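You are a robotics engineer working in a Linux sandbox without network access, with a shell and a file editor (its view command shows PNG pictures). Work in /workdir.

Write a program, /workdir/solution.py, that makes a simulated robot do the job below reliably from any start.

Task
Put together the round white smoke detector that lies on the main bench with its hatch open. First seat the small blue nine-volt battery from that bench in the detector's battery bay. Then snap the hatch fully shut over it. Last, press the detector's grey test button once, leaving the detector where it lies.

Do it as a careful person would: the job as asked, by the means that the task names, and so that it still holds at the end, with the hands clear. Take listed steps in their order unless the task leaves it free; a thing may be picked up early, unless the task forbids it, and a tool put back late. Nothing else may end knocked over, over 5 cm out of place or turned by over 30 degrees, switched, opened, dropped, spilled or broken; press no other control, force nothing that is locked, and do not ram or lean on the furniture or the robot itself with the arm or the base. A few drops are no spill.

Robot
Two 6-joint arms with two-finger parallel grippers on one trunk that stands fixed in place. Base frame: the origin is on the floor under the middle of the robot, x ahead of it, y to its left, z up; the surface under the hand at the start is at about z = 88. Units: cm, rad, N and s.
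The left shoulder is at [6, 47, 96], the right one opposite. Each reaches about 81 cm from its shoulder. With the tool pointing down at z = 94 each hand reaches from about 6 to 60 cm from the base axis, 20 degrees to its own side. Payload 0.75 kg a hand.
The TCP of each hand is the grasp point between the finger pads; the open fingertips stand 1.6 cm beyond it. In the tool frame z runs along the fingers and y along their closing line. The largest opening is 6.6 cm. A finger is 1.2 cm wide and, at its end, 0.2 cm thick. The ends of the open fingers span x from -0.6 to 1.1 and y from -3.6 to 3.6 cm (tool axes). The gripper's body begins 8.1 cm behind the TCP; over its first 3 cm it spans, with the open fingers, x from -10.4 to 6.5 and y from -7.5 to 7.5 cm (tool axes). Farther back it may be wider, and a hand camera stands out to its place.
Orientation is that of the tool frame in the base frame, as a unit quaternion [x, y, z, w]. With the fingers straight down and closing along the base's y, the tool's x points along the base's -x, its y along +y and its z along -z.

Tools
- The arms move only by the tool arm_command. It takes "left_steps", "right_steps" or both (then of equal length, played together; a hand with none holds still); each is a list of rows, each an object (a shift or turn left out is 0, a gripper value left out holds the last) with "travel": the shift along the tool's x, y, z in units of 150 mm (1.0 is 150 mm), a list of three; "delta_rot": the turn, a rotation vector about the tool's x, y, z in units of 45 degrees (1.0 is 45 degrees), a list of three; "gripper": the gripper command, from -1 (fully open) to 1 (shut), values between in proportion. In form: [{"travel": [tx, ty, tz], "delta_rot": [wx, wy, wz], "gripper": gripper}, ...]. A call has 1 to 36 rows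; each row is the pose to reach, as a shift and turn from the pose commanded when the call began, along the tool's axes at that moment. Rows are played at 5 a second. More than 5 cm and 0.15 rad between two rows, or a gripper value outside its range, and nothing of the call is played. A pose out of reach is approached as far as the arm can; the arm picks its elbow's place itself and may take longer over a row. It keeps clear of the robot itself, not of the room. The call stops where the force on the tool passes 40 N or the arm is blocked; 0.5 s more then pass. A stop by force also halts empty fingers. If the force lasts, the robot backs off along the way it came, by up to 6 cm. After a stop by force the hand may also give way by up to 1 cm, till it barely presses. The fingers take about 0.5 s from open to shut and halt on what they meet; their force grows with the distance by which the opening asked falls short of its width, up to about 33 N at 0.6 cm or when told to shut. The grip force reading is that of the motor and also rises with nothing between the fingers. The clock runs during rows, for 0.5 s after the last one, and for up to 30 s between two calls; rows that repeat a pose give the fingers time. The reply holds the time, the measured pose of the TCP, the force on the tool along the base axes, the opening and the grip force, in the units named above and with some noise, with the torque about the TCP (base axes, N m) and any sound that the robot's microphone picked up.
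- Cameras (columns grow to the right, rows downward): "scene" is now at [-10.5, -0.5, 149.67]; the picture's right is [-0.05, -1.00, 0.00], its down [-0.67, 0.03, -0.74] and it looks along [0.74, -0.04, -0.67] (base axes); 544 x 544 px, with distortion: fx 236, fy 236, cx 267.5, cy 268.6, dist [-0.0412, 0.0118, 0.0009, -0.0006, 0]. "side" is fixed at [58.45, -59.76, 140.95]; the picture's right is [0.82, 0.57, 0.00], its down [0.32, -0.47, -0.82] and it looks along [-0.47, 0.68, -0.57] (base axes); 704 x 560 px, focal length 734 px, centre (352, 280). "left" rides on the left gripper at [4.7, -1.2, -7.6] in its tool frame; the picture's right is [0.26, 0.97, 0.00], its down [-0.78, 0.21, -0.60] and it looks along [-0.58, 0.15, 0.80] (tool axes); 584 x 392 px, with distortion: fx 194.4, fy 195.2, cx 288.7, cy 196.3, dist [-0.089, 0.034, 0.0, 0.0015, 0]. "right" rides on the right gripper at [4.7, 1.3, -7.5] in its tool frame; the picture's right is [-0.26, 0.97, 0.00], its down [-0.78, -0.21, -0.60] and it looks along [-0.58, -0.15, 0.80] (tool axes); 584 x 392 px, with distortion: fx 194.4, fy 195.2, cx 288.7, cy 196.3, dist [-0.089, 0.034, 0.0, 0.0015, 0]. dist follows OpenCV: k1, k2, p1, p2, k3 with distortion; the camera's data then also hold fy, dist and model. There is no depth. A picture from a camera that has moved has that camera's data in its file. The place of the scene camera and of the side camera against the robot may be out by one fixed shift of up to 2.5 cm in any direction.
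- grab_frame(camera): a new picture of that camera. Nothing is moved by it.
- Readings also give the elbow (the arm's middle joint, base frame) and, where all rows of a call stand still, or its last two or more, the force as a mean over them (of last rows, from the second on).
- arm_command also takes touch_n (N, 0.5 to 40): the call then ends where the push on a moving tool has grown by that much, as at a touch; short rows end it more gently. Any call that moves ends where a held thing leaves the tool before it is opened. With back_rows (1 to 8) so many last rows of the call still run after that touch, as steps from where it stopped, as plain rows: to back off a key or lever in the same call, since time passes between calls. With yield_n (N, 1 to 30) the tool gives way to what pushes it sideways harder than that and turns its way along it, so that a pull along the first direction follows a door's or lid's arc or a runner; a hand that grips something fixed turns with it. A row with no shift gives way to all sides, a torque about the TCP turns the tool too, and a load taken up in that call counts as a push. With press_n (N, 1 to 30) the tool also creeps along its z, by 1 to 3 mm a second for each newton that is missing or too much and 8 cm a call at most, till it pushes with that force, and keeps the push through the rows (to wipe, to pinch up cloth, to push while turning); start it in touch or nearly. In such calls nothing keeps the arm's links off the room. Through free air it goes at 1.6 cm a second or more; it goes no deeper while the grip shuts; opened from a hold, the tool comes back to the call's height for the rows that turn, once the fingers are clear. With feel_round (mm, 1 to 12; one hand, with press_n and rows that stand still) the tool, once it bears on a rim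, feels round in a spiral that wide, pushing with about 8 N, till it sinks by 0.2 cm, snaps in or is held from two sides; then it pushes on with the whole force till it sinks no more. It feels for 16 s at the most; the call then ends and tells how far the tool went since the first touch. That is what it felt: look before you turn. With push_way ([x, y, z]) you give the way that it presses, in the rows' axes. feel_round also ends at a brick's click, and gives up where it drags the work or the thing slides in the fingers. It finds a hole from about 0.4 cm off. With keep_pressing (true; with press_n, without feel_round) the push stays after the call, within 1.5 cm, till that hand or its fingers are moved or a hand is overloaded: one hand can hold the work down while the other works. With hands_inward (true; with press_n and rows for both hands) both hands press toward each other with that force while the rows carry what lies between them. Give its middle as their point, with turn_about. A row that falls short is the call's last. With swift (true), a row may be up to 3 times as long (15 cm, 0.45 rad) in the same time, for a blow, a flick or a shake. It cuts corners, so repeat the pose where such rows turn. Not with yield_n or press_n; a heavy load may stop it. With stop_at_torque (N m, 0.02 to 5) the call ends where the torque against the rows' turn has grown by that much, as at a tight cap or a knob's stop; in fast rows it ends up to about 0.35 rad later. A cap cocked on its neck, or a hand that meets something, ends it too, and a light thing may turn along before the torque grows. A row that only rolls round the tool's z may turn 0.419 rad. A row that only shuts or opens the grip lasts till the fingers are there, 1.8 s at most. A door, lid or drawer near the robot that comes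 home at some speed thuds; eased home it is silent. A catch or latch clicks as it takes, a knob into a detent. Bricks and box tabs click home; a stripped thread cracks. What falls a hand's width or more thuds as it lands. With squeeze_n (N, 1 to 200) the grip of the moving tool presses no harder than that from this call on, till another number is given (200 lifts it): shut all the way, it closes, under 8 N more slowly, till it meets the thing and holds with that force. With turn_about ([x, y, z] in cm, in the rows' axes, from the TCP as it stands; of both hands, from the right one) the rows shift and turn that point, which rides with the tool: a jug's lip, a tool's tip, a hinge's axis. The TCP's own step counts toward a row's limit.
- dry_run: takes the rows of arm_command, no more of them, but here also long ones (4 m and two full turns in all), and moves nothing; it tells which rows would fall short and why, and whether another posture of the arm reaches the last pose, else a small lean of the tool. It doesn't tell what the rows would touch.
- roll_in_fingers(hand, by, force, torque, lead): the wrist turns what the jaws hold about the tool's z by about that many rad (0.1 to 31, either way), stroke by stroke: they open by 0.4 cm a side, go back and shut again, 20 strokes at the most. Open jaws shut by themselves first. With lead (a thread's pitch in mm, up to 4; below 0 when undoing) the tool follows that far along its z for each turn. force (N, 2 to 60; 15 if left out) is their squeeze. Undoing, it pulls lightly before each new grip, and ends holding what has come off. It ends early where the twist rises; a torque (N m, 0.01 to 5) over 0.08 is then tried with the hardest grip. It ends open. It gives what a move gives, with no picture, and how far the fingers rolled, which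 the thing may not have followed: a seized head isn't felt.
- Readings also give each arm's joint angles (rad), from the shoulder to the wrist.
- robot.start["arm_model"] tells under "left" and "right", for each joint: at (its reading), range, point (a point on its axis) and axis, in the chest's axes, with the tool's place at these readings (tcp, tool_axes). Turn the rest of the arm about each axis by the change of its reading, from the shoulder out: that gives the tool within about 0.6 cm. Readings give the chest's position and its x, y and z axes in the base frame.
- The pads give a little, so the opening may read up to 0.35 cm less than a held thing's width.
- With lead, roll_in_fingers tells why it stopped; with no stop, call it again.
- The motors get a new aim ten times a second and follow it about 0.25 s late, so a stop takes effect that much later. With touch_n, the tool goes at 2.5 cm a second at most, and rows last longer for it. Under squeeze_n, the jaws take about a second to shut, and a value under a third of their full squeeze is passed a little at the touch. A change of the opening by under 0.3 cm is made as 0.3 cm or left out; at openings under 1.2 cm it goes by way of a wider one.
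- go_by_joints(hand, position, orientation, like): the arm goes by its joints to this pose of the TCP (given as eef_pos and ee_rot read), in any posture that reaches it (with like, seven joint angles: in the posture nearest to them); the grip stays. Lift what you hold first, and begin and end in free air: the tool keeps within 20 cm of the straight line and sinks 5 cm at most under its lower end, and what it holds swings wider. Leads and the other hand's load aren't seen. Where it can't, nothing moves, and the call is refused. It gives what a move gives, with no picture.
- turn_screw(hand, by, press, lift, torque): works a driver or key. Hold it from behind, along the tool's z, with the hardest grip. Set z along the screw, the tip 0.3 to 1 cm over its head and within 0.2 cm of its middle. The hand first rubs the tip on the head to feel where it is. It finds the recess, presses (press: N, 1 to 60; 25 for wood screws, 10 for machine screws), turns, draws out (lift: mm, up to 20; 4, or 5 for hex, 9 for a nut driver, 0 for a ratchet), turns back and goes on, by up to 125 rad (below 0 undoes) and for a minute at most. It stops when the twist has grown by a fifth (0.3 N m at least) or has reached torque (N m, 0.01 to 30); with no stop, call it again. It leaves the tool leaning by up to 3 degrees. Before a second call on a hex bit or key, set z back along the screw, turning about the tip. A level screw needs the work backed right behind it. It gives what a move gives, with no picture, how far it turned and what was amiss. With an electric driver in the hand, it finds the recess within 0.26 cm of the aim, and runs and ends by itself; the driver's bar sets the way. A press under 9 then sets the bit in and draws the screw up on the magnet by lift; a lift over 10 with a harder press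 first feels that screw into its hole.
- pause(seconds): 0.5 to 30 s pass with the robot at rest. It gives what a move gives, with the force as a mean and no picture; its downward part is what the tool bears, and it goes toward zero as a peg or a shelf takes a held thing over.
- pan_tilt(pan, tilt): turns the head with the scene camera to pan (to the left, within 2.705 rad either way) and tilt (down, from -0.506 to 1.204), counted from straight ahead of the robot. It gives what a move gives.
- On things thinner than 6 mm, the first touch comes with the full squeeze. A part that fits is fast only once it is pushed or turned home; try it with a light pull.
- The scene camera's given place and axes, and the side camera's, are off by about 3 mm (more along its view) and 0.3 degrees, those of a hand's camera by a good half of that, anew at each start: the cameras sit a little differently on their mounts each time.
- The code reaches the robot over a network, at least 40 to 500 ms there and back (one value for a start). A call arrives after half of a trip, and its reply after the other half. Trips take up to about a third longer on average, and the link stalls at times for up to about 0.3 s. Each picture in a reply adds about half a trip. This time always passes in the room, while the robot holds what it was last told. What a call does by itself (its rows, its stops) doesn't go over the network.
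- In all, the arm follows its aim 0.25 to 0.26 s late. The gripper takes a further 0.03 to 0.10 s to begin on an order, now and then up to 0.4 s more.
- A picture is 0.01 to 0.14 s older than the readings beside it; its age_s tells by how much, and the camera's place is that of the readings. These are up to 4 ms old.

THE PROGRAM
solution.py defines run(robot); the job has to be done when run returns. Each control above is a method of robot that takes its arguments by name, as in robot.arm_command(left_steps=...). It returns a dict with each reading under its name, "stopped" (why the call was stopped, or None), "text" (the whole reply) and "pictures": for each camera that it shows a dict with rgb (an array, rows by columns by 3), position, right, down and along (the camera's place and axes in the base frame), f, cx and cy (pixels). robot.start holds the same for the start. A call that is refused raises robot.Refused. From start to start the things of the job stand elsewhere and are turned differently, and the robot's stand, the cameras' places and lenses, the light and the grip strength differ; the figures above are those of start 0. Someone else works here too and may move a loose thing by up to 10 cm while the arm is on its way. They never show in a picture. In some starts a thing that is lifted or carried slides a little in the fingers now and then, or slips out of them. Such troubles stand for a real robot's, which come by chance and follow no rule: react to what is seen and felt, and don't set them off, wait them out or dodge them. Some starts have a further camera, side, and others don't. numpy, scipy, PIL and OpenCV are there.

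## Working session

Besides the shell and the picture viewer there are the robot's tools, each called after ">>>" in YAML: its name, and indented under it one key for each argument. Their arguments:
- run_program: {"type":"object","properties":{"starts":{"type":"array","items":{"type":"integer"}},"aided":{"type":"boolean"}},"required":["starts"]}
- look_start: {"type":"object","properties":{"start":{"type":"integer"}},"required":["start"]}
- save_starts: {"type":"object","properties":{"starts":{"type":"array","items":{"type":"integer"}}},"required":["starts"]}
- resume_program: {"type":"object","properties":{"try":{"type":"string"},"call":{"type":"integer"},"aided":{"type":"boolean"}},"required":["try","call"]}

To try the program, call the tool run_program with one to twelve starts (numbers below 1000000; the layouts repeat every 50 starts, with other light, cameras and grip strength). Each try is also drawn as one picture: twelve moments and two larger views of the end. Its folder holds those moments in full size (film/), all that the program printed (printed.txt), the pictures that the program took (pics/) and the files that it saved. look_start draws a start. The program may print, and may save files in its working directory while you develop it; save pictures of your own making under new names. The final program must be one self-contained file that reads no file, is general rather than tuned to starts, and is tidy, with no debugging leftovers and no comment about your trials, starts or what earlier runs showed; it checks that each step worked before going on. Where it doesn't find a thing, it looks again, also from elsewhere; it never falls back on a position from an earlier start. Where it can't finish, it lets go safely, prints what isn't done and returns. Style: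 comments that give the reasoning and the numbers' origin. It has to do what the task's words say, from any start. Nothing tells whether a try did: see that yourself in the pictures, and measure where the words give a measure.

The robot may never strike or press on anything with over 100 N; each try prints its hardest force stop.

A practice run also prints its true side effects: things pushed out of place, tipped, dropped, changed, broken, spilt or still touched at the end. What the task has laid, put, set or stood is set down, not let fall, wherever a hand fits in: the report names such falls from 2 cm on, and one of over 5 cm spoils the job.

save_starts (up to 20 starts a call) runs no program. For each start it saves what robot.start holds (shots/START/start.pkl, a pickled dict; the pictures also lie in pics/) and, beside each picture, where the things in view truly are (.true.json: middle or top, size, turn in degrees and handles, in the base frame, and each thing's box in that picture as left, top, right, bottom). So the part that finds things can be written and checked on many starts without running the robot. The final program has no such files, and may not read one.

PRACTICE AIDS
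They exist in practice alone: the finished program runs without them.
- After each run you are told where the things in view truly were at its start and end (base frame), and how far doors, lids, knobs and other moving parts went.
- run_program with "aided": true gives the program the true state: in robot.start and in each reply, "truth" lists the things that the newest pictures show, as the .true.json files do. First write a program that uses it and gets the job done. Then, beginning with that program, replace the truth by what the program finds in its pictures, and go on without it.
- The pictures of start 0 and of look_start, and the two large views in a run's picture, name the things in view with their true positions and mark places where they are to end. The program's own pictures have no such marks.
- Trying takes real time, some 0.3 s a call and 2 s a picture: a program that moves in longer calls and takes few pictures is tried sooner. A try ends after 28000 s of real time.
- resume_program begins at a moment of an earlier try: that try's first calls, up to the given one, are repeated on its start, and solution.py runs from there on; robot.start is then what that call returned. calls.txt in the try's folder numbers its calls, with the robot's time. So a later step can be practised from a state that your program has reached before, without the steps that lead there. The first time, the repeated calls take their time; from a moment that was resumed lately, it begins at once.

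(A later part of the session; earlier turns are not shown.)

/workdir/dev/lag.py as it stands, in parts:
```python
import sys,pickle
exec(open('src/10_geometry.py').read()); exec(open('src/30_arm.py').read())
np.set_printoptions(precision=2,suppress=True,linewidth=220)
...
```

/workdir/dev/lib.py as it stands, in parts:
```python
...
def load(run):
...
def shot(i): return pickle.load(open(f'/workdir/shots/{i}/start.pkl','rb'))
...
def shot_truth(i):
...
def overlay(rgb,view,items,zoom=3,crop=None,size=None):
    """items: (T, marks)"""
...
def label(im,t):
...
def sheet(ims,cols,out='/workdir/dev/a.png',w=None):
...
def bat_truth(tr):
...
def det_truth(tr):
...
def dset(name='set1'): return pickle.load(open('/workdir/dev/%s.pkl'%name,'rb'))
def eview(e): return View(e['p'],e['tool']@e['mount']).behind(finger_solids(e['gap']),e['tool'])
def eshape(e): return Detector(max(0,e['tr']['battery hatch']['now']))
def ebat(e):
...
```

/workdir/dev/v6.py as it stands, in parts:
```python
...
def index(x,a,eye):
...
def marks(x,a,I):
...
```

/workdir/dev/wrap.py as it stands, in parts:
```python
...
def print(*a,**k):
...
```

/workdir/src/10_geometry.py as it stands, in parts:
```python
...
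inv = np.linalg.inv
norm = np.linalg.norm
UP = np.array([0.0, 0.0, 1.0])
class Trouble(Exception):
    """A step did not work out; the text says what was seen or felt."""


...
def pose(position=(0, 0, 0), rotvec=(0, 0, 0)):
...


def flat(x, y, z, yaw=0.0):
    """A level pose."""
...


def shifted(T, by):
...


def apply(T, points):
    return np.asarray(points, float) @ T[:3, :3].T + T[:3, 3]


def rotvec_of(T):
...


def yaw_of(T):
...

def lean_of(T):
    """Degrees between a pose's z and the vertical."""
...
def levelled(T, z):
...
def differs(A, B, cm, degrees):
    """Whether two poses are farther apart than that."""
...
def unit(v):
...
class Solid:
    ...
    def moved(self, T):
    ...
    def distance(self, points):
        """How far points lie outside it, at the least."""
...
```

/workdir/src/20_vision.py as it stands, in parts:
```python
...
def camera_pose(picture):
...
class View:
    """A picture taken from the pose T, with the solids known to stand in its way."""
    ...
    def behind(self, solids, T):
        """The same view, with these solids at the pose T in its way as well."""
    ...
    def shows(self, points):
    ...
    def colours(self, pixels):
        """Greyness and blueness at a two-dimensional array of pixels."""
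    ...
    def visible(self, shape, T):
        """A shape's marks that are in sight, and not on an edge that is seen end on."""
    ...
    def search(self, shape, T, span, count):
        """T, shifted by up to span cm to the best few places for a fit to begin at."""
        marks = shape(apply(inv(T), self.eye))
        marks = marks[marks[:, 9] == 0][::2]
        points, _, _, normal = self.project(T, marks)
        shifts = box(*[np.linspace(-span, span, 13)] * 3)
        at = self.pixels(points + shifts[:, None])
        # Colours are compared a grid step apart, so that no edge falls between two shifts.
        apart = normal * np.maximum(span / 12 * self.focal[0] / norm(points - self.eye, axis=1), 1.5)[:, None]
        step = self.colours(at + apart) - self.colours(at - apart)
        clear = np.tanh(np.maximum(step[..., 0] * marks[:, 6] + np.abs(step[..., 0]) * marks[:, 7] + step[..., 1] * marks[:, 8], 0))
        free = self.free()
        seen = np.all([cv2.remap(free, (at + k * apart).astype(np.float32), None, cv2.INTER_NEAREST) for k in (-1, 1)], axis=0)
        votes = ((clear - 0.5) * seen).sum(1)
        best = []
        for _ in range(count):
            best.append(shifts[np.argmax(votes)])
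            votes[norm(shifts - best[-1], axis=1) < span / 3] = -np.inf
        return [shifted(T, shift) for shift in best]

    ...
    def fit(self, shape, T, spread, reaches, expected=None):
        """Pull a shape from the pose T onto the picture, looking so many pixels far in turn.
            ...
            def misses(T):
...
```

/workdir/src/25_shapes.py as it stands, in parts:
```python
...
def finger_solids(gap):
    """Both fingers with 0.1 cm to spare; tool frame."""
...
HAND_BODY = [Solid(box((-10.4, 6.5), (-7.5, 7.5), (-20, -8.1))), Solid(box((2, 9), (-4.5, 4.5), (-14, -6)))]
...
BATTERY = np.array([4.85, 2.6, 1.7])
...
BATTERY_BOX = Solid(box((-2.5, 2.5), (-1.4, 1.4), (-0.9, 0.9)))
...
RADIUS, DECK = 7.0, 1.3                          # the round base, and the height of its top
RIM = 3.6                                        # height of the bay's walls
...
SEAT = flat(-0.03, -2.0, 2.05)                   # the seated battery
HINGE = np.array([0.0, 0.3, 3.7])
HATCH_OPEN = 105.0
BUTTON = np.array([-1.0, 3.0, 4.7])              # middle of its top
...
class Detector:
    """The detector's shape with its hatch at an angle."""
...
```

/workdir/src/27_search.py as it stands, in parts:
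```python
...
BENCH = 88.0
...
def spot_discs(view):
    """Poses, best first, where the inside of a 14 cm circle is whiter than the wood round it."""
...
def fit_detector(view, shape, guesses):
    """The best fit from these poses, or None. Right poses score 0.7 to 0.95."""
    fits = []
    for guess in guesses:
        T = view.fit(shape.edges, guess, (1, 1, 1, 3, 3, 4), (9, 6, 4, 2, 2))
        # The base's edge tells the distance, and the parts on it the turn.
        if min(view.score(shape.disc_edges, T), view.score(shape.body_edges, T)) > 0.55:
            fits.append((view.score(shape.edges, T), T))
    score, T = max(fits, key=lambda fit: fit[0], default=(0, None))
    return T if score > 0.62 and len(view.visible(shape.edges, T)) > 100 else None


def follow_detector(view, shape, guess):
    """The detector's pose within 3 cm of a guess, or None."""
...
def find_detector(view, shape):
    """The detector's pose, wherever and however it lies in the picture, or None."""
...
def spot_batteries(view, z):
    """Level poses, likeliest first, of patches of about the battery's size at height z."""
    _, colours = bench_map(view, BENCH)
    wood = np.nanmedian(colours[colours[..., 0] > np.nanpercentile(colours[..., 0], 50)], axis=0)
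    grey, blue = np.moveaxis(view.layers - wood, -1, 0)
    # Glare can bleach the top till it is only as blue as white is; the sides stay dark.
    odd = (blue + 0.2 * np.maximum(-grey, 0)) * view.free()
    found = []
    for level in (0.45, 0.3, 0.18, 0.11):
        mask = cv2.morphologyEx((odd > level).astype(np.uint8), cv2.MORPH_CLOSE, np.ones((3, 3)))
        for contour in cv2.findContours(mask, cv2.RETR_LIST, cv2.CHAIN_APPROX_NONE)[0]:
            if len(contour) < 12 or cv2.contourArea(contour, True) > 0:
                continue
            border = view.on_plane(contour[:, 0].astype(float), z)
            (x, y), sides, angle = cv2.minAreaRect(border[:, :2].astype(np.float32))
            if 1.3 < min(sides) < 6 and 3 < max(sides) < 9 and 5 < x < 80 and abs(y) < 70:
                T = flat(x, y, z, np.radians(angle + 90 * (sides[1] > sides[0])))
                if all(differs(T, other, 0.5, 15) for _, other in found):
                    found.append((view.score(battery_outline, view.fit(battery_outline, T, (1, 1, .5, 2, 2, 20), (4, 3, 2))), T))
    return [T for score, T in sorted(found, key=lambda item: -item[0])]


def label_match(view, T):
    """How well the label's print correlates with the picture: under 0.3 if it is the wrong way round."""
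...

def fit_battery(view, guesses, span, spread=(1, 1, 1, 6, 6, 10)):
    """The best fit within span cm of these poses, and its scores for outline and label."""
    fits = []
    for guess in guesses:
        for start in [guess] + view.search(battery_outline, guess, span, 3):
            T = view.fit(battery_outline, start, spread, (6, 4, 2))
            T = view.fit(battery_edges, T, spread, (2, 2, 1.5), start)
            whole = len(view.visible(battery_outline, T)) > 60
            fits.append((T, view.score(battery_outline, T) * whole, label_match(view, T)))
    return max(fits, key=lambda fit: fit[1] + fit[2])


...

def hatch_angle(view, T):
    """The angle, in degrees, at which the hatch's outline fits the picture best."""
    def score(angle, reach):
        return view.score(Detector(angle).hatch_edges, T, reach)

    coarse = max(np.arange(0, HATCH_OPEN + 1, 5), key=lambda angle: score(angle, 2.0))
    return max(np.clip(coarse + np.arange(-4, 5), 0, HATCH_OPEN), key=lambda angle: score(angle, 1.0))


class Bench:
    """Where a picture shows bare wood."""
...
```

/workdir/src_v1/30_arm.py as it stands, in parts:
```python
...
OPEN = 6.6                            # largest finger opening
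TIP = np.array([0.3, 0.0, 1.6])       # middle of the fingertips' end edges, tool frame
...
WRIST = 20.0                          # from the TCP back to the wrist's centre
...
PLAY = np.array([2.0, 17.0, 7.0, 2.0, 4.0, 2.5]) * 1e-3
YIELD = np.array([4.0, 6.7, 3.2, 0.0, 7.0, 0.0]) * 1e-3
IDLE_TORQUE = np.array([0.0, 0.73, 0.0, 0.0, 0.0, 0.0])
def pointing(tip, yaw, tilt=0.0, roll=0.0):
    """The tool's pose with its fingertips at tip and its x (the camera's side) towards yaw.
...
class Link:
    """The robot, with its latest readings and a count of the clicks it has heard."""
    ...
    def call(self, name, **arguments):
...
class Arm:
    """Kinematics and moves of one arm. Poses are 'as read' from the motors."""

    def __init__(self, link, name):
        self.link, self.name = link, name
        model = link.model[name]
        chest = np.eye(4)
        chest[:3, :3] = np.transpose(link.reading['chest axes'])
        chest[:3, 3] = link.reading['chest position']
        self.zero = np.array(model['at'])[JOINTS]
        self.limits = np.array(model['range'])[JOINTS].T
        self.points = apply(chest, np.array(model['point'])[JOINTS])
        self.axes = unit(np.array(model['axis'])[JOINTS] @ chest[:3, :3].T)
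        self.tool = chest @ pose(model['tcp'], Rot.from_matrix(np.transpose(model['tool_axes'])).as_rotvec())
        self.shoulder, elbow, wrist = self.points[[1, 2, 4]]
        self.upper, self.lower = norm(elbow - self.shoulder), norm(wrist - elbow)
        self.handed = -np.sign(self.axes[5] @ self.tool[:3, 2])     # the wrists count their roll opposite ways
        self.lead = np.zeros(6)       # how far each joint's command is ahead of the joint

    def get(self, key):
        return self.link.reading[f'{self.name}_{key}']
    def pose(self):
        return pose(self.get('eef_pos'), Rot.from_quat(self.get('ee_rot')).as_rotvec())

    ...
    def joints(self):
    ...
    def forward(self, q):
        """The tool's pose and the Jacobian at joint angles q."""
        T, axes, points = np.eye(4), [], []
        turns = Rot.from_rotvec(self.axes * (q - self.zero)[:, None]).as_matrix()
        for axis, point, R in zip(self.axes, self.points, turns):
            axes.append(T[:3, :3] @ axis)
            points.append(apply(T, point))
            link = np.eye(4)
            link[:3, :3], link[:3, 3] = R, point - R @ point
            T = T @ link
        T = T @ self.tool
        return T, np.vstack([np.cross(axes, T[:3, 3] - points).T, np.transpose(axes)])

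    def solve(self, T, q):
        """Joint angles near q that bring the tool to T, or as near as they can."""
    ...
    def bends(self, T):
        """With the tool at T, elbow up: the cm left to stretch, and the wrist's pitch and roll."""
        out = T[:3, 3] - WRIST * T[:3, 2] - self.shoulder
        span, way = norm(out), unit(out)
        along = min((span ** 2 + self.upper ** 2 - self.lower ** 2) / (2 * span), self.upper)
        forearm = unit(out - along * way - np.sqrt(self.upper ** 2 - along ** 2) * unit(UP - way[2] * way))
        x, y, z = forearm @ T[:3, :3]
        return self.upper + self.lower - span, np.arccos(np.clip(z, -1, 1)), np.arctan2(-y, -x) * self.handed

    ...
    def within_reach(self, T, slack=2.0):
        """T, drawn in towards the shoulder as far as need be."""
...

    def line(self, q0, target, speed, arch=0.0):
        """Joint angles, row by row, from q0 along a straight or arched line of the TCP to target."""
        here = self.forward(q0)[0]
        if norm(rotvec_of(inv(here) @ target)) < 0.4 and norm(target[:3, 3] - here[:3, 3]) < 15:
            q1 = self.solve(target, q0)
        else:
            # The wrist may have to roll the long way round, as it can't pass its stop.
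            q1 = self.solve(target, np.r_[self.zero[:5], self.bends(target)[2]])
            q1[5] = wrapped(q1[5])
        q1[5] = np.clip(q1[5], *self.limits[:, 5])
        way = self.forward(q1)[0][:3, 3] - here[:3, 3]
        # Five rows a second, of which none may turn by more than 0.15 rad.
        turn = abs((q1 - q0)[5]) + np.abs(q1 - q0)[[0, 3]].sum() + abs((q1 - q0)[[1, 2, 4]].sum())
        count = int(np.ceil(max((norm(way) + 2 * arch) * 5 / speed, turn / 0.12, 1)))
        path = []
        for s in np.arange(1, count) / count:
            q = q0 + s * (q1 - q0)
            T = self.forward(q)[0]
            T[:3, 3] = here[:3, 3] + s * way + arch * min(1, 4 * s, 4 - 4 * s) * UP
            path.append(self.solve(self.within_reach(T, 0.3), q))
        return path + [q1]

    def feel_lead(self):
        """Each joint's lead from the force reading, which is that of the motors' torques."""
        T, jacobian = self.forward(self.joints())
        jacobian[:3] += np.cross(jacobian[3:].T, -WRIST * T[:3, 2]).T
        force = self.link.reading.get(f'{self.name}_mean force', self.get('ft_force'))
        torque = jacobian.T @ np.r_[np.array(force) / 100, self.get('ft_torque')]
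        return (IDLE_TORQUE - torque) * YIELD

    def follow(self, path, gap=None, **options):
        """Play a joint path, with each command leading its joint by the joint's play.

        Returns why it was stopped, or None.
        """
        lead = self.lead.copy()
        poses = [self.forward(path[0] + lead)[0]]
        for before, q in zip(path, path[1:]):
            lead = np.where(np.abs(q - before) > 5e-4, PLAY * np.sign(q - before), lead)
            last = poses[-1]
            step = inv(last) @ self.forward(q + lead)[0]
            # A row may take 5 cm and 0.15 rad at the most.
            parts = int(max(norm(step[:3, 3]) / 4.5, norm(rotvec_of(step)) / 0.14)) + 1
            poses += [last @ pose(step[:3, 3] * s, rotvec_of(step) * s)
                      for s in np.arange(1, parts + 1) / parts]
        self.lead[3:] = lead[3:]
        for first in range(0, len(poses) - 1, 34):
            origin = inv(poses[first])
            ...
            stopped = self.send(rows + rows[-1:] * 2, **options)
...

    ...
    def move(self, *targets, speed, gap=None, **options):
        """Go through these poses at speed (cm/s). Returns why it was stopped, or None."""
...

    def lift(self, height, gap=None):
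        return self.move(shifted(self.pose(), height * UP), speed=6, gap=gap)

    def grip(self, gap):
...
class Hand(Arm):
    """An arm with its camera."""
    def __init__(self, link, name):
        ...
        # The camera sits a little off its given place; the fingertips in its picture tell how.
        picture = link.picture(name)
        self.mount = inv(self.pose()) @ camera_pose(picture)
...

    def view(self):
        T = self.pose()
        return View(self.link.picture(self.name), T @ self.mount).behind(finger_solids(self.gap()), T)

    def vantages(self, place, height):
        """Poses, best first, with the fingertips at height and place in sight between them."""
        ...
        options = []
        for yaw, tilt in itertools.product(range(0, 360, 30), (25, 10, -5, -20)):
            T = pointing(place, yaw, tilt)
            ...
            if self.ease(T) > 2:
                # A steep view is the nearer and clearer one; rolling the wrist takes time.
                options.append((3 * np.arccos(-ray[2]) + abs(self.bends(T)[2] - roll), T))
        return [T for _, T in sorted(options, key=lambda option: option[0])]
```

```bash
cd /workdir && cat > dev/y2.py <<'EOF'
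exec(open('/workdir/dev/lib.py').read())
S=dset(); out=pickle.load(open('dev/Y1.pkl','rb'))
import collections
G=collections.defaultdict(list)
miss=[]
for k,T in out:
    e=S[k]; D=det_truth(e['tr'])
    if T is None: miss.append(e['id']+e['tag'][:4]); continue
    sk=np.degrees(rotvec_of(D@inv(T)))
    p=e['tool'][:3,3]
    R=(D@inv(T))[:3,:3]
    # level only
    ax=np.cross(T[:3,2],UP); Rl=Rot.from_rotvec(ax).as_matrix()
    raw=T[:3,3]-D[:3,3]; cor=p+Rl@(T[:3,3]-p)-D[:3,3]; full=p+R@(T[:3,3]-p)-D[:3,3]
    G[e['id'].split(':')[0],e['cam']].append((e['id'],e['tag'],sk,raw,cor,full,p-D[:3,3],np.degrees(yaw_of(e['tool']))))
print(len(miss),miss)
for g,L in G.items():
    A=np.array([np.r_[l[2],l[3],l[4],l[5]] for l in L])
    print(g,len(L),'skew',A[:,:3].mean(0),'sd',A[:,:3].std(0),'| raw sd',A[:,3:6].std(0),'lev sd',A[:,6:9].std(0),'full sd',A[:,9:].std(0),'mean',A[:,9:].mean(0))
for g in (('14/26','right'),('14/16','right')):
  for l in G[g][:24]: print(l[0],l[1][:8],'sk',l[2],'raw',l[3],'lev',l[4],'at',l[6].round(0),'%.0f'%l[7])
EOF
OMP_NUM_THREADS=1 python3 dev/y2.py
```

```text
98 ['13/0:25inse', '13/0:45let_', '13/0:61pick', '13/0:68inse', '13/0:70inse', '13/14:22set_', '13/14:26set_', '13/14:36pick', '13/14:38pick', '13/14:41pick', '13/14:43inse', '13/14:54pick', '14/10:51pick', '14/10:55pick', '14/10:67set_', '14/10:71set_', '14/10:79pick', '14/10:81pick', '14/10:84pick', '14/10:90inse', '14/10:100set_', '14/10:104set_', '14/10:112pick', '14/10:114pick', '14/15:14pick', '14/15:16pick', '14/15:28pick', '14/15:30pick', '14/15:34pick', '14/15:36set_', '14/15:40set_', '14/15:48pick', '14/15:54inse', '14/15:99inse', '14/15:123set_', '14/15:127set_', '14/16:15pick', '14/16:17pick', '14/16:19pick', '14/16:22pick', '14/26:32pick', '14/26:34pick', '14/26:38pick', '14/26:40set_',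 '14/26:44set_', '14/26:55pick', '14/26:59pick', '14/30:42inse', '14/30:58let_', '14/30:76pick', '14/30:82inse', '14/30:106set_', '14/30:120pick', '14/30:126inse', '14/30:150set_', '14/30:164pick', '14/30:167pick', '14/30:169inse', '14/30:193set_', '14/30:197set_', '14/30:205pick', '14/30:207pick', '14/30:211pick', '14/30:213inse', '14/30:237set_', '14/30:241set_', '14/30:251pick', '14/30:253pick', '14/30:257pick', '14/30:259inse', '14/30:283set_', '14/30:287set_', '14/30:297pick', '14/30:299pick', '14/30:303pick', '14/30:305inse', '14/30:329set_', '14/30:333set_', '14/30:374loca', '14/5:14pick', '14/5:16pick', '14/5:20pick', '14/5:22set_', '14/5:26set_', '14/5:36pick', '14/5:38pick', '14/5:42pick', '14/5:50set_', '14/5:54set_', '14/5:62pick', '14/5:64pick', '14/7:23pick', '14/7:25pick', '14/7:28pick', '14/7:30set_', '14/7:34set_', '14/7:46pick', '14/7:49pick']
('13/0', 'right') 22 skew [ 2.21 -0.62 -0.09] sd [0.27 0.76 0.71] | raw sd [0.35 0.17 0.14] lev sd [0.21 0.12 0.11] full sd [0.19 0.13 0.11] mean [ 0.6  -0.73 -0.44]
('13/14', 'right') 3 skew [-2.08 -1.24  0.96] sd [0.3  0.29 0.46] | raw sd [0.41 0.35 0.27] lev sd [0.28 0.16 0.16] full sd [0.09 0.12 0.16] mean [-0.27  0.13 -0.26]
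('13/14', 'left') 12 skew [ 0.82  0.82 -0.1 ] sd [0.36 0.51 0.21] | raw sd [0.11 0.11 0.12] lev sd [0.13 0.07 0.08] full sd [0.13 0.07 0.08] mean [-0.18 -0.34 -0.13]
('14/1', 'right') 31 skew [-3.06  0.19  2.75] sd [0.72 0.91 0.42] | raw sd [0.29 0.2  0.17] lev sd [0.28 0.16 0.13] full sd [0.19 0.06 0.13] mean [-0.34  0.44 -0.28]
('14/10', 'left') 4 skew [-0.13 -0.81  0.29] sd [0.11 0.51 0.38] | raw sd [0.14 0.01 0.07] lev sd [0.06 0.03 0.03] full sd [0.06 0.03 0.03] mean [ 0.1   0.09 -0.34]
('14/10', 'right') 32 skew [-0.24  0.27  2.05] sd [0.75 0.98 0.46] | raw sd [0.33 0.15 0.19] lev sd [0.27 0.18 0.12] full sd [0.1  0.06 0.12] mean [ 0.21 -0.14 -0.17]
('14/15', 'right') 23 skew [ 0.08  2.17 -3.67] sd [0.47 0.41 0.68] | raw sd [0.54 0.37 0.29] lev sd [0.42 0.35 0.2 ] full sd [0.21 0.25 0.2 ] mean [-0.22  0.67  0.19]
('14/15', 'left') 7 skew [ 0.24 -4.13 -1.88] sd [0.95 0.21 0.96] | raw sd [0.18 0.81 0.83] lev sd [0.18 0.58 0.46] full sd [0.12 0.31 0.46] mean [-0.21  0.92 -0.76]
('14/16', 'right') 1 skew [ 2.61  1.08 -5.33] sd [0. 0. 0.] | raw sd [0. 0. 0.] lev sd [0. 0. 0.] full sd [0. 0. 0.] mean [ 0.08 -0.02 -0.39]
('14/16', 'left') 13 skew [ 0.87  1.75 -0.8 ] sd [0.66 0.85 0.63] | raw sd [0.23 0.2  0.24] lev sd [0.25 0.13 0.16] full sd [0.23 0.13 0.16] mean [-0.12 -0.72 -0.06]
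('14/26', 'left') 15 skew [ 0.67 -0.78 -0.28] sd [0.34 0.48 0.28] | raw sd [0.13 0.23 0.26] lev sd [0.1  0.14 0.21] full sd [0.1  0.11 0.21] mean [-0.01  0.13 -0.29]
('14/26', 'right') 1 skew [ 0.05 -1.04  0.74] sd [0. 0. 0.] | raw sd [0. 0. 0.] lev sd [0. 0. 0.] full sd [0. 0. 0.] mean [-0.03 -0.29 -0.46]
('14/30', 'left') 12 skew [ 0.11 -1.85 -2.15] sd [0.45 0.26 0.39] | raw sd [0.13 0.3  0.39] lev sd [0.14 0.23 0.21] full sd [0.09 0.07 0.21] mean [-0.04  0.42 -0.4 ]
('14/30', 'right') 51 skew [ 0.01  3.97 -2.77] sd [0.77 0.46 1.21] | raw sd [0.63 0.7  0.62] lev sd [0.33 0.58 0.2 ] full sd [0.26 0.31 0.2 ] mean [-0.66  1.27 -0.14]
('14/5', 'right') 3 skew [ 2.83 -1.76 -4.03] sd [0.52 0.57 0.17] | raw sd [0.56 0.14 0.04] lev sd [0.45 0.21 0.11] full sd [0.17 0.08 0.11] mean [ 0.43 -1.13 -0.31]
('14/5', 'left') 17 skew [ 1.18 -1.44 -3.06] sd [0.26 0.61 0.35] | raw sd [0.23 0.27 0.22] lev sd [0.2  0.28 0.13] full sd [0.1  0.07 0.13] mean [-0.    0.35 -0.32]
('14/7', 'left') 14 skew [ 0.95  0.6  -0.88] sd [0.47 0.75 0.57] | raw sd [0.18 0.09 0.08] lev sd [0.23 0.06 0.11] full sd [0.21 0.08 0.11] mean [-0.12 -0.33 -0.14]
('14/7', 'right') 1 skew [-1.1  -0.22 -2.31] sd [0. 0. 0.] | raw sd [0. 0. 0.] lev sd [0. 0. 0.] full sd [0. 0. 0.] mean [-0.46  0.32 -0.26]
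14/26:28 inspect_ sk [ 0.05 -1.04  0.74] raw [-0.2  -0.41 -0.61] lev [ 0.08 -0.4  -0.46] at [-8. -9. 14.] -120
14/16:8 inspect_ sk [ 2.61  1.08 -5.33] raw [-0.02  0.24 -0.39] lev [-0.34  0.93 -0.39] at [-10.  -4.  15.] -150
```

```bash
cd /workdir && cat > dev/y3.py <<'EOF'
exec(open('/workdir/dev/lib.py').read())
S=dset(); out=pickle.load(open('dev/Y1.pkl','rb'))
ims=[]
for k,T in out:
    e=S[k]; D=det_truth(e['tr'])
    if e['tag']!='insert': continue
    rel=apply(inv(D),ebat(e)[:3,3])
    if rel[1]>-5 and T is not None: continue
    v=eview(e).behind([BATTERY_BOX],ebat(e)); sh=eshape(e)
    best=None
    for g in [D]+v.search(sh.edges,D,3.0,4):
        F=v.fit(sh.edges,g,(1,1,1,3,3,4),(9,6,4,2,2)); sc=(v.score(sh.edges,F),v.score(sh.disc_edges,F),v.score(sh.body_edges,F),len(v.visible(sh.edges,F)))
        if best is None or sc>best[0]: best=(sc,F)
    print(e['id'],T is not None,'rel',rel.round(1),np.array(best[0]),(best[1]@inv(D))[:3,3]*0+best[1][:3,3]-D[:3,3],'lean %.0f'%lean_of(best[1]))
    if T is None and len(ims)<6: ims.append(label(overlay(e['p']['rgb'],v,[(best[1],v.visible(sh.edges,best[1]))],crop=(292,150,200),size=480),e['id']))
sheet(ims,3)
EOF
OMP_NUM_THREADS=1 python3 dev/y3.py
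```

```text
13/0:23 True rel [ 1.1 -9.1  4.2] [  0.87   0.96   0.84 149.  ] [ 0.71 -1.1  -0.4 ] lean 2
13/0:25 False rel [ 0.6 -1.5  5.1] [  0.67   0.91   0.52 201.  ] [ 0.46 -1.02 -0.46] lean 2
13/0:66 True rel [ 0.4 -9.3  3.4] [  0.89   0.96   0.86 127.  ] [ 0.72 -1.06 -0.37] lean 2
13/0:68 False rel [ 0.6 -1.9  4.9] [  0.65   0.96   0.41 178.  ] [ 0.56 -1.05 -0.44] lean 2
13/0:70 False rel [ 0.5 -2.   4.2] [  0.72   0.95   0.49 165.  ] [ 0.57 -1.02 -0.43] lean 2
13/14:43 False rel [ 0.5 -9.8  3.1] [  0.95   0.99   0.93 100.  ] [-0.16 -0.5   0.08] lean 2
13/14:59 True rel [ 0.4 -9.6  3.7] [  0.93   0.99   0.9  118.  ] [-0.14 -0.5   0.03] lean 2
14/1:30 True rel [-0.8 -8.5  4.3] [  0.91   0.97   0.9  190.  ] [-0.54  0.39 -0.45] lean 3
14/1:76 True rel [ 0.5 -9.2  3.8] [  0.91   0.97   0.89 163.  ] [-0.47  0.3  -0.37] lean 3
14/10:57 True rel [-0.1 -9.2  3.5] [  0.87   0.94   0.84 132.  ] [ 0.29 -0.47  0.01] lean 1
14/10:86 True rel [ 0.5 -9.8  3. ] [  0.83   0.94   0.79 145.  ] [ 0.32 -0.4   0.1 ] lean 2
14/10:90 False rel [ 0.5 -2.1  5. ] [  0.8    0.93   0.55 138.  ] [ 0.3  -0.11 -0.04] lean 1
14/15:54 False rel [  1.3 -10.1   1.1] [ 0.85  0.9   0.54 51.  ] [-0.37  1.72  0.76] lean 3
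14/15:56 True rel [ 0.4 -6.3  3.3] [  0.81   0.85   0.81 187.  ] [-0.28  1.3   0.66] lean 2
14/15:62 True rel [ 0.7 -6.6  3.2] [  0.85   0.9    0.85 184.  ] [-0.3   1.35  0.61] lean 2
14/15:70 True rel [ 0.5 -6.3  2.7] [  0.82   0.85   0.82 181.  ] [-0.31  1.35  0.62] lean 2
14/15:99 False rel [  0.3 -13.9   3. ] [ 0.84  0.87  0.31 42.  ] [-0.32  2.28  0.53] lean 2
14/15:101 True rel [-0.1 -6.5  4.9] [  0.83   0.86   0.85 189.  ] [-0.35  1.43  0.72] lean 2
14/16:25 True rel [ 0.2 -9.8  3.6] [  0.93   0.98   0.91 120.  ] [-0.26 -1.06  0.36] lean 3
14/26:61 True rel [ 0.5 -9.5  3.7] [  0.9    0.94   0.89 182.  ] [-0.14  0.42 -0.64] lean 1
14/30:36 True rel [ 1.7 -9.7  2.8] [  0.84   0.96   0.81 144.  ] [-0.9   2.38  0.62] lean 4
14/30:42 False rel [ 1.7 -2.6  4.3] [  0.69   0.94   0.55 173.  ] [-0.59  1.81  0.35] lean 4
14/30:82 False rel [  1.5 -11.    2.4] [ 0.89  0.96  0.85 88.  ] [-0.66  2.28  0.7 ] lean 5
14/30:84 True rel [ 1.1 -6.4  3.8] [  0.83   0.82   0.83 175.  ] [-0.51  1.87  0.54] lean 4
14/30:126 False rel [  1.6 -14.6   2.1] [ 0.64  0.64  0.   20.  ] [-0.14  3.12 -0.56] lean 4
14/30:128 True rel [ 0.9 -7.6  3.6] [  0.88   0.86   0.89 184.  ] [-0.56  1.91  0.56] lean 4
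14/30:142 True rel [ 1.4 -7.2  3.2] [  0.87   0.86   0.88 182.  ] [-0.72  2.05  0.55] lean 4
14/30:144 True rel [ 1.4 -7.3  3.1] [  0.87   0.86   0.88 189.  ] [-0.92  2.2   0.52] lean 3
14/30:169 False rel [  1.6 -15.7   2. ] [ 0.45  0.45  0.   14.  ] [-0.22  2.92 -0.27] lean 1
14/30:171 True rel [ 0.7 -8.6  3.7] [  0.87   0.9    0.87 168.  ] [-0.52  1.95  0.63] lean 4
14/30:175 True rel [ 1.1 -8.6  3.2] [  0.88   0.9    0.88 161.  ] [-0.55  2.01  0.61] lean 4
14/30:213 False rel [  1.2 -16.7   1.8] [0.09 0.09 0.   7.  ] [ 1.   2.5 -2.5] lean 0
14/30:215 True rel [ 0.7 -9.4  3.6] [  0.82   0.93   0.78 161.  ] [-0.68  2.19  0.65] lean 4
14/30:259 False rel [  0.4 -17.7   3.5] [0. 0. 0. 0.] [0. 0. 0.] lean 0
14/30:261 True rel [ -0.  -10.5   5.1] [  0.84   0.96   0.8  148.  ] [-0.49  2.17  0.79] lean 4
14/30:305 False rel [ -0.3 -19.1   4.6] [0. 0. 0. 0.] [0. 0. 0.] lean 0
14/30:307 True rel [ -1.2 -11.9   6.5] [  0.91   0.96   0.89 141.  ] [-0.33  2.27  0.92] lean 5
14/30:311 True rel [ -0.7 -11.9   5.9] [  0.9    0.96   0.88 132.  ] [-0.38  2.26  0.92] lean 5
14/5:44 True rel [ 0.4 -9.9  3. ] [  0.95   0.98   0.93 111.  ] [-0.09  0.98 -0.56] lean 1
14/7:51 True rel [ 0.3 -9.6  3.2] [  0.84   0.94   0.8  143.  ] [-0.29 -0.43 -0.09] lean 2
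```

View /workdir/dev/a.png

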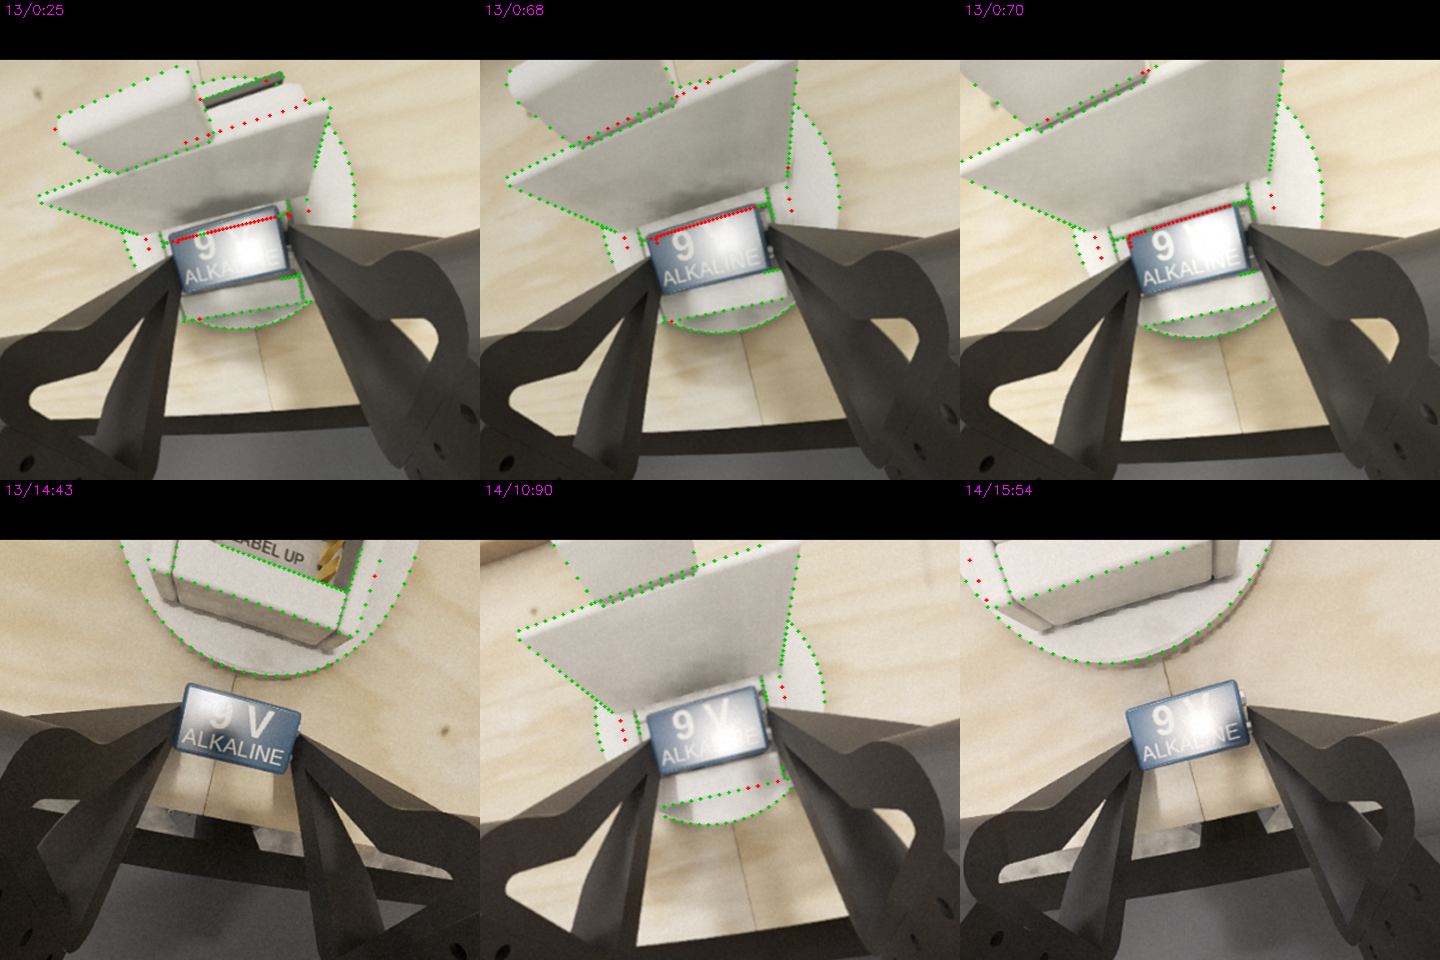

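```bash
cd /workdir && python3 - <<'EOF'
import re
def sub(f,a,b):
    s=open(f).read(); assert s.count(a)==1,(f,a,s.count(a)); open(f,'w').write(s.replace(a,b))
g='src/10_geometry.py'
sub(g,'''    """A step did not work out; the text says what was seen or felt."""
''','''    """A step did not work out, but may on another try; the text says what was seen or felt."""


class Impasse(Exception):
    """A step did not work out, and trying again would not help."""
''')
sub(g,'''def apply(T, points):''','''def turned(T, R):
    """T with its axes turned by the rotation matrix R, and its place kept."""
    T = T.copy()
    T[:3, :3] = R @ T[:3, :3]
    return T


def apply(T, points):''')
v='src/20_vision.py'
sub(v,'''        apart = normal * np.maximum(span / 12 * self.focal[0] / norm(points - self.eye, axis=1), 1.5)[:, None]
        step = self.colours(at + apart) - self.colours(at - apart)
        clear = np.tanh(np.maximum(step[..., 0] * marks[:, 6] + np.abs(step[..., 0]) * marks[:, 7] + step[..., 1] * marks[:, 8], 0))
        free = self.free()
        seen = np.all([cv2.remap(free, (at + k * apart).astype(np.float32), None, cv2.INTER_NEAREST) for k in (-1, 1)], axis=0)
''','''        apart = np.maximum(span / 12 * self.focal[0] / norm(points - self.eye, axis=1), 1.5)
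        inside, outside = (np.float32(at + side * normal * apart[:, None]) for side in (1, -1))
        grey, blue = np.moveaxis(self.colours(inside) - self.colours(outside), -1, 0)
        clear = np.tanh(np.maximum(grey * marks[:, 6] + np.abs(grey) * marks[:, 7] + blue * marks[:, 8], 0))
        free = self.free()
        seen = cv2.remap(free, inside, None, cv2.INTER_NEAREST) & cv2.remap(free, outside, None, cv2.INTER_NEAREST)
''')
s='src/27_search.py'
sub(s,'''        if min(view.score(shape.disc_edges, T), view.score(shape.body_edges, T)) > 0.55:
            fits.append((view.score(shape.edges, T), T))
    score, T = max(fits, key=lambda fit: fit[0], default=(0, None))
    return T if score > 0.62 and len(view.visible(shape.edges, T)) > 100 else None
''','''        turn = max(view.score(shape.body_edges, T), view.score(shape.hatch_edges, T))
        if min(view.score(shape.disc_edges, T), turn) > 0.55 and lean_of(T) < 9:
            fits.append((view.score(shape.edges, T), T))
    score, T = max(fits, key=lambda fit: fit[0], default=(0, None))
    return T if score > 0.62 and len(view.visible(shape.edges, T)) > 90 else None
''')
sub(s,'''                if all(differs(T, other, 0.5, 15) for _, other in found):
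                    found.append((view.score(battery_outline, view.fit(battery_outline, T, (1, 1, .5, 2, 2, 20), (4, 3, 2))), T))
    return [T for score, T in sorted(found, key=lambda item: -item[0])]
''','''                found.append(view.fit(battery_outline, T, (1, 1, 0.5, 2, 2, 20), (4, 3, 2)))
    found.sort(key=lambda T: -view.score(battery_outline, T))
    return [T for i, T in enumerate(found) if all(differs(T, better, 3.0, 180) for better in found[:i])]
''')
a=open(s).read(); i=a.index('def fit_battery'); j=a.index('def hatch_angle')
a=a[:i]+'''def fit_battery(view, guesses, span):
    """The best fit within span cm of these poses, its outline's score, and whether its label was read."""
    fits, spread = [], (1, 1, 1, 6, 6, 10)
    for guess in guesses:
        for start in [guess] + view.search(battery_outline, guess, span, 3):
            T = view.fit(battery_outline, start, spread, (6, 4, 2))
            T = view.fit(battery_edges, T, spread, (2, 2, 1.5), start)
            whole = len(view.visible(battery_outline, T)) > 60
            fits.append((T, view.score(battery_outline, T) * whole, label_match(view, T)))
    T, outline, label = max(fits, key=lambda fit: fit[1] + fit[2])
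    return T, outline, outline > 0.35 and label > 0.42


def find_battery(view, z):
    """The battery's pose, wherever it lies in the picture near the height z, or None."""
    patches = spot_batteries(view, z)[:3]
    # Most likely it lies flat; after a slip it may lean on something.
    for leans in ([(0, 0, 0)], [(0.45, 0, 0), (-0.45, 0, 0), (0, 0.45, 0), (0, -0.45, 0)]):
        for patch in patches:
            guesses = [patch @ flat(0, 0, 0, yaw) @ pose(rotvec=lean) for yaw in (0, np.pi) for lean in leans]
            T, _, read = fit_battery(view, guesses, 1.5)
            if read:
                return T
    return None


def follow_battery(view, guesses, span):
    """The battery's pose, expected near one of the guesses, or None."""
    T, outline, read = fit_battery(view, guesses, span)
    if read:
        return T
    found = find_battery(view, guesses[0][2, 3])
    # Glare can wipe out the label; a clear outline in the expected place will do then.
    return T if found is None and outline > 0.72 else found


'''+a[j:]
open(s,'w').write(a)

r='src/30_arm.py'
sub(r,'''YIELD = np.array([4.0, 6.7, 3.2, 0.0, 7.0, 0.0]) * 1e-3''','''YIELD = np.array([4.0, 6.7, 3.2, 7.0, 7.0, 7.0]) * 1e-3''')
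sub(r,'''    """Kinematics and moves of one arm. Poses are 'as read' from the motors."""''','''    """Kinematics and moves of one arm."""''')
sub(r,'''        self.lead = np.zeros(6)       # how far each joint's command is ahead of the joint
''','''        self.lead = np.zeros(6)       # how far each joint's command is ahead of the joint
        self.skew = np.eye(3)         # how the tool is truly turned against its reading
''')
sub(r,'''        return pose(self.get('eef_pos'), Rot.from_quat(self.get('ee_rot')).as_rotvec())''','''        return turned(pose(self.get('eef_pos'), Rot.from_quat(self.get('ee_rot')).as_rotvec()), self.skew)''')
sub(r,'''        return T, np.vstack([np.cross(axes, T[:3, 3] - points).T, np.transpose(axes)])''','''        return turned(T, self.skew), np.vstack([np.cross(axes, T[:3, 3] - points).T, np.transpose(axes)])''')
sub(r,'''        out = T[:3, 3] - WRIST * T[:3, 2] - self.shoulder
        span, way''','''        T = turned(T, self.skew.T)
        out = T[:3, 3] - WRIST * T[:3, 2] - self.shoulder
        span, way''')
sub(r,'''        out = T[:3, 3] - WRIST * T[:3, 2] - self.shoulder
        most =''','''        out = T[:3, 3] - WRIST * T[:3, 2] @ self.skew - self.shoulder
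        most =''')
sub(r,'''    def line(self, q0, target, speed, arch=0.0):
        """Joint angles, row by row, from q0 along a straight or arched line of the TCP to target."""''','''    def line(self, q0, target, speed, bulge=np.zeros(3)):
        """Joint angles, row by row, from q0 along a straight or bulging line of the TCP to target."""''')
sub(r,'''(norm(way) + 2 * arch) * 5''','''(norm(way) + 2 * norm(bulge)) * 5''')
sub(r,'''s * way + arch * min(1, 4 * s, 4 - 4 * s) * UP''','''s * way + min(1, 4 * s, 4 - 4 * s) * bulge''')
sub(r,'''        jacobian[:3] += np.cross(jacobian[3:].T, -WRIST * T[:3, 2]).T''','''        jacobian[:3] += np.cross(jacobian[3:].T, -WRIST * T[:3, 2] @ self.skew).T''')
sub(r,'''        poses = [self.forward(path[0] + lead)[0]]''','''        poses = [turned(self.forward(path[0] + lead)[0], self.skew.T)]''')
sub(r,'''            step = inv(last) @ self.forward(q + lead)[0]''','''            step = inv(last) @ turned(self.forward(q + lead)[0], self.skew.T)''')
sub(r,'''    def lift(self, height, gap=None):
        return self.move(shifted(self.pose(), height * UP), speed=6, gap=gap)
''','''    def press(self, T, forces):
        """Touch at the pose T and bear down with each force in turn (N), till something clicks.

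        Aiming below the contact would push at a slant, since the arm is softer one way than
        another, and drag a light thing along. So each joint's command is put ahead by
        just what a vertical force makes that joint yield.
        """
        path = [self.joints()]
        path += self.line(path[0], T, speed=2.5)
        touch, jacobian = path[-1], self.forward(path[-1])[1]
        give = -YIELD * (jacobian[2] + np.cross(jacobian[3:].T, T[:3, :3] @ TIP)[:, 2]) / 100
        for before, force in zip((0, *forces), forces):
            path += [touch + give * share for share in np.linspace(before, force, 4)[1:]]
            if self.follow(path) or self.link.clicks or force == forces[-1]:
                break
            path, self.lead = path[-1:], PLAY * np.sign(give)
        self.lead[3:] += give[3:] * force

    def lift(self, height):
        return self.move(self.within_reach(shifted(self.pose(), height * UP), 0.3), speed=6)
''')
sub(r,'''    def view(self):
        T = self.pose()
        return View(self.link.picture(self.name), T @ self.mount).behind(finger_solids(self.gap()), T)
''','''    def picture(self):
        return self.link.picture(self.name)

    def view(self, picture):
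        T = self.pose()
        return View(picture, T @ self.mount).behind(finger_solids(self.gap()), T)

    def level_by(self, T):
        """Correct the tool's reading by the lean that a level thing seems to have; returns its pose."""
        seen = inv(self.pose()) @ T
        self.skew = Rot.from_rotvec(np.cross(T[:3, 2], UP)).as_matrix() @ self.skew
        return self.pose() @ seen
''')
sub(r,'''        picture = link.picture(name)''','''        picture = self.picture()''')
sub(r,'''                # A steep view is the nearer and clearer one; rolling the wrist takes time.
                options.append((3 * np.arccos(-ray[2]) + abs(self.bends(T)[2] - roll), T))''','''                # Straight down, a glossy top glares; far aslant, it's small. Rolling the wrist takes time.
                options.append((6 * abs(np.arccos(-ray[2]) - 0.33) + abs(self.bends(T)[2] - roll), T))''')
sub(r,'''(25, 10, -5, -20)):''','''(25, 13, 0, -15)):''')
EOF
cat > src/40_job.py <<'EOF'


# ---------------------------------------------------------------------------
# The job
#
# One hand works at a time. The things' poses are kept as that hand last saw
# them, so that the errors of its readings cancel when it goes for them; the
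# last centimetres are always steered by a fresh picture.
# ---------------------------------------------------------------------------

CLEAR = 14.0                          # over the bench: the open hatch's 10.5 cm and some air
HEAD_POSES = ((0.0, 0.95), (-0.5, 0.8), (0.5, 0.8))
SWEEP = [np.array([x, y, BENCH]) for y in (-15, 15, -40, 40) for x in (32, 48)]

# A grip is the tool's pose in the battery's frame, with the width between the pads.
# The bay leaves no room for fingers, and the open hatch none for a hand over it, so the
# battery goes in held by its ends, with the hand leaning back from the hatch.
BAY_GRIPS = [(pointing((0, 0, 0), 90, tilt), BATTERY[0]) for tilt in (25, 33)]
BENCH_GRIPS = [(pointing((0, 0, 0), yaw, tilt), BATTERY[0] if yaw % 180 else BATTERY[1])
               for yaw in (0, 180, 90, 270) for tilt in (0, 14, 27, -14)]

# The battery's way in, in the detector's frame, and how far it may be off at each pose:
# lengthwise, crosswise and in height. It passes 0.7 cm over the rim, midway between the end
# walls, and ends 0.3 cm inside the rim, where its studs meet the springs.
WAY_IN = [(flat(0.4, -8.3, 5.15), (1.5, 1.5, 0.7)),
          (flat(0.4, -2.0, 5.1), (0.3, 0.25, 1.0)),
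          (flat(0.4, -2.0, 4.15), (0.35, 0.3, 0.4))]
# Let go there, it drops at its plain end, and its studs come to rest on the springs.
ON_SPRINGS = pose((0.6, -2.0, 3.1), (0, np.radians(-28), 0))


def opening(width):
    return min(width + 2.4, OPEN)


class Workplace:
    """Two hands and a head at the bench: getting about, and finding the things."""

    def __init__(self, robot):
        self.link = Link(robot)
        self.hands = [Hand(self.link, name) for name in ('left', 'right')]
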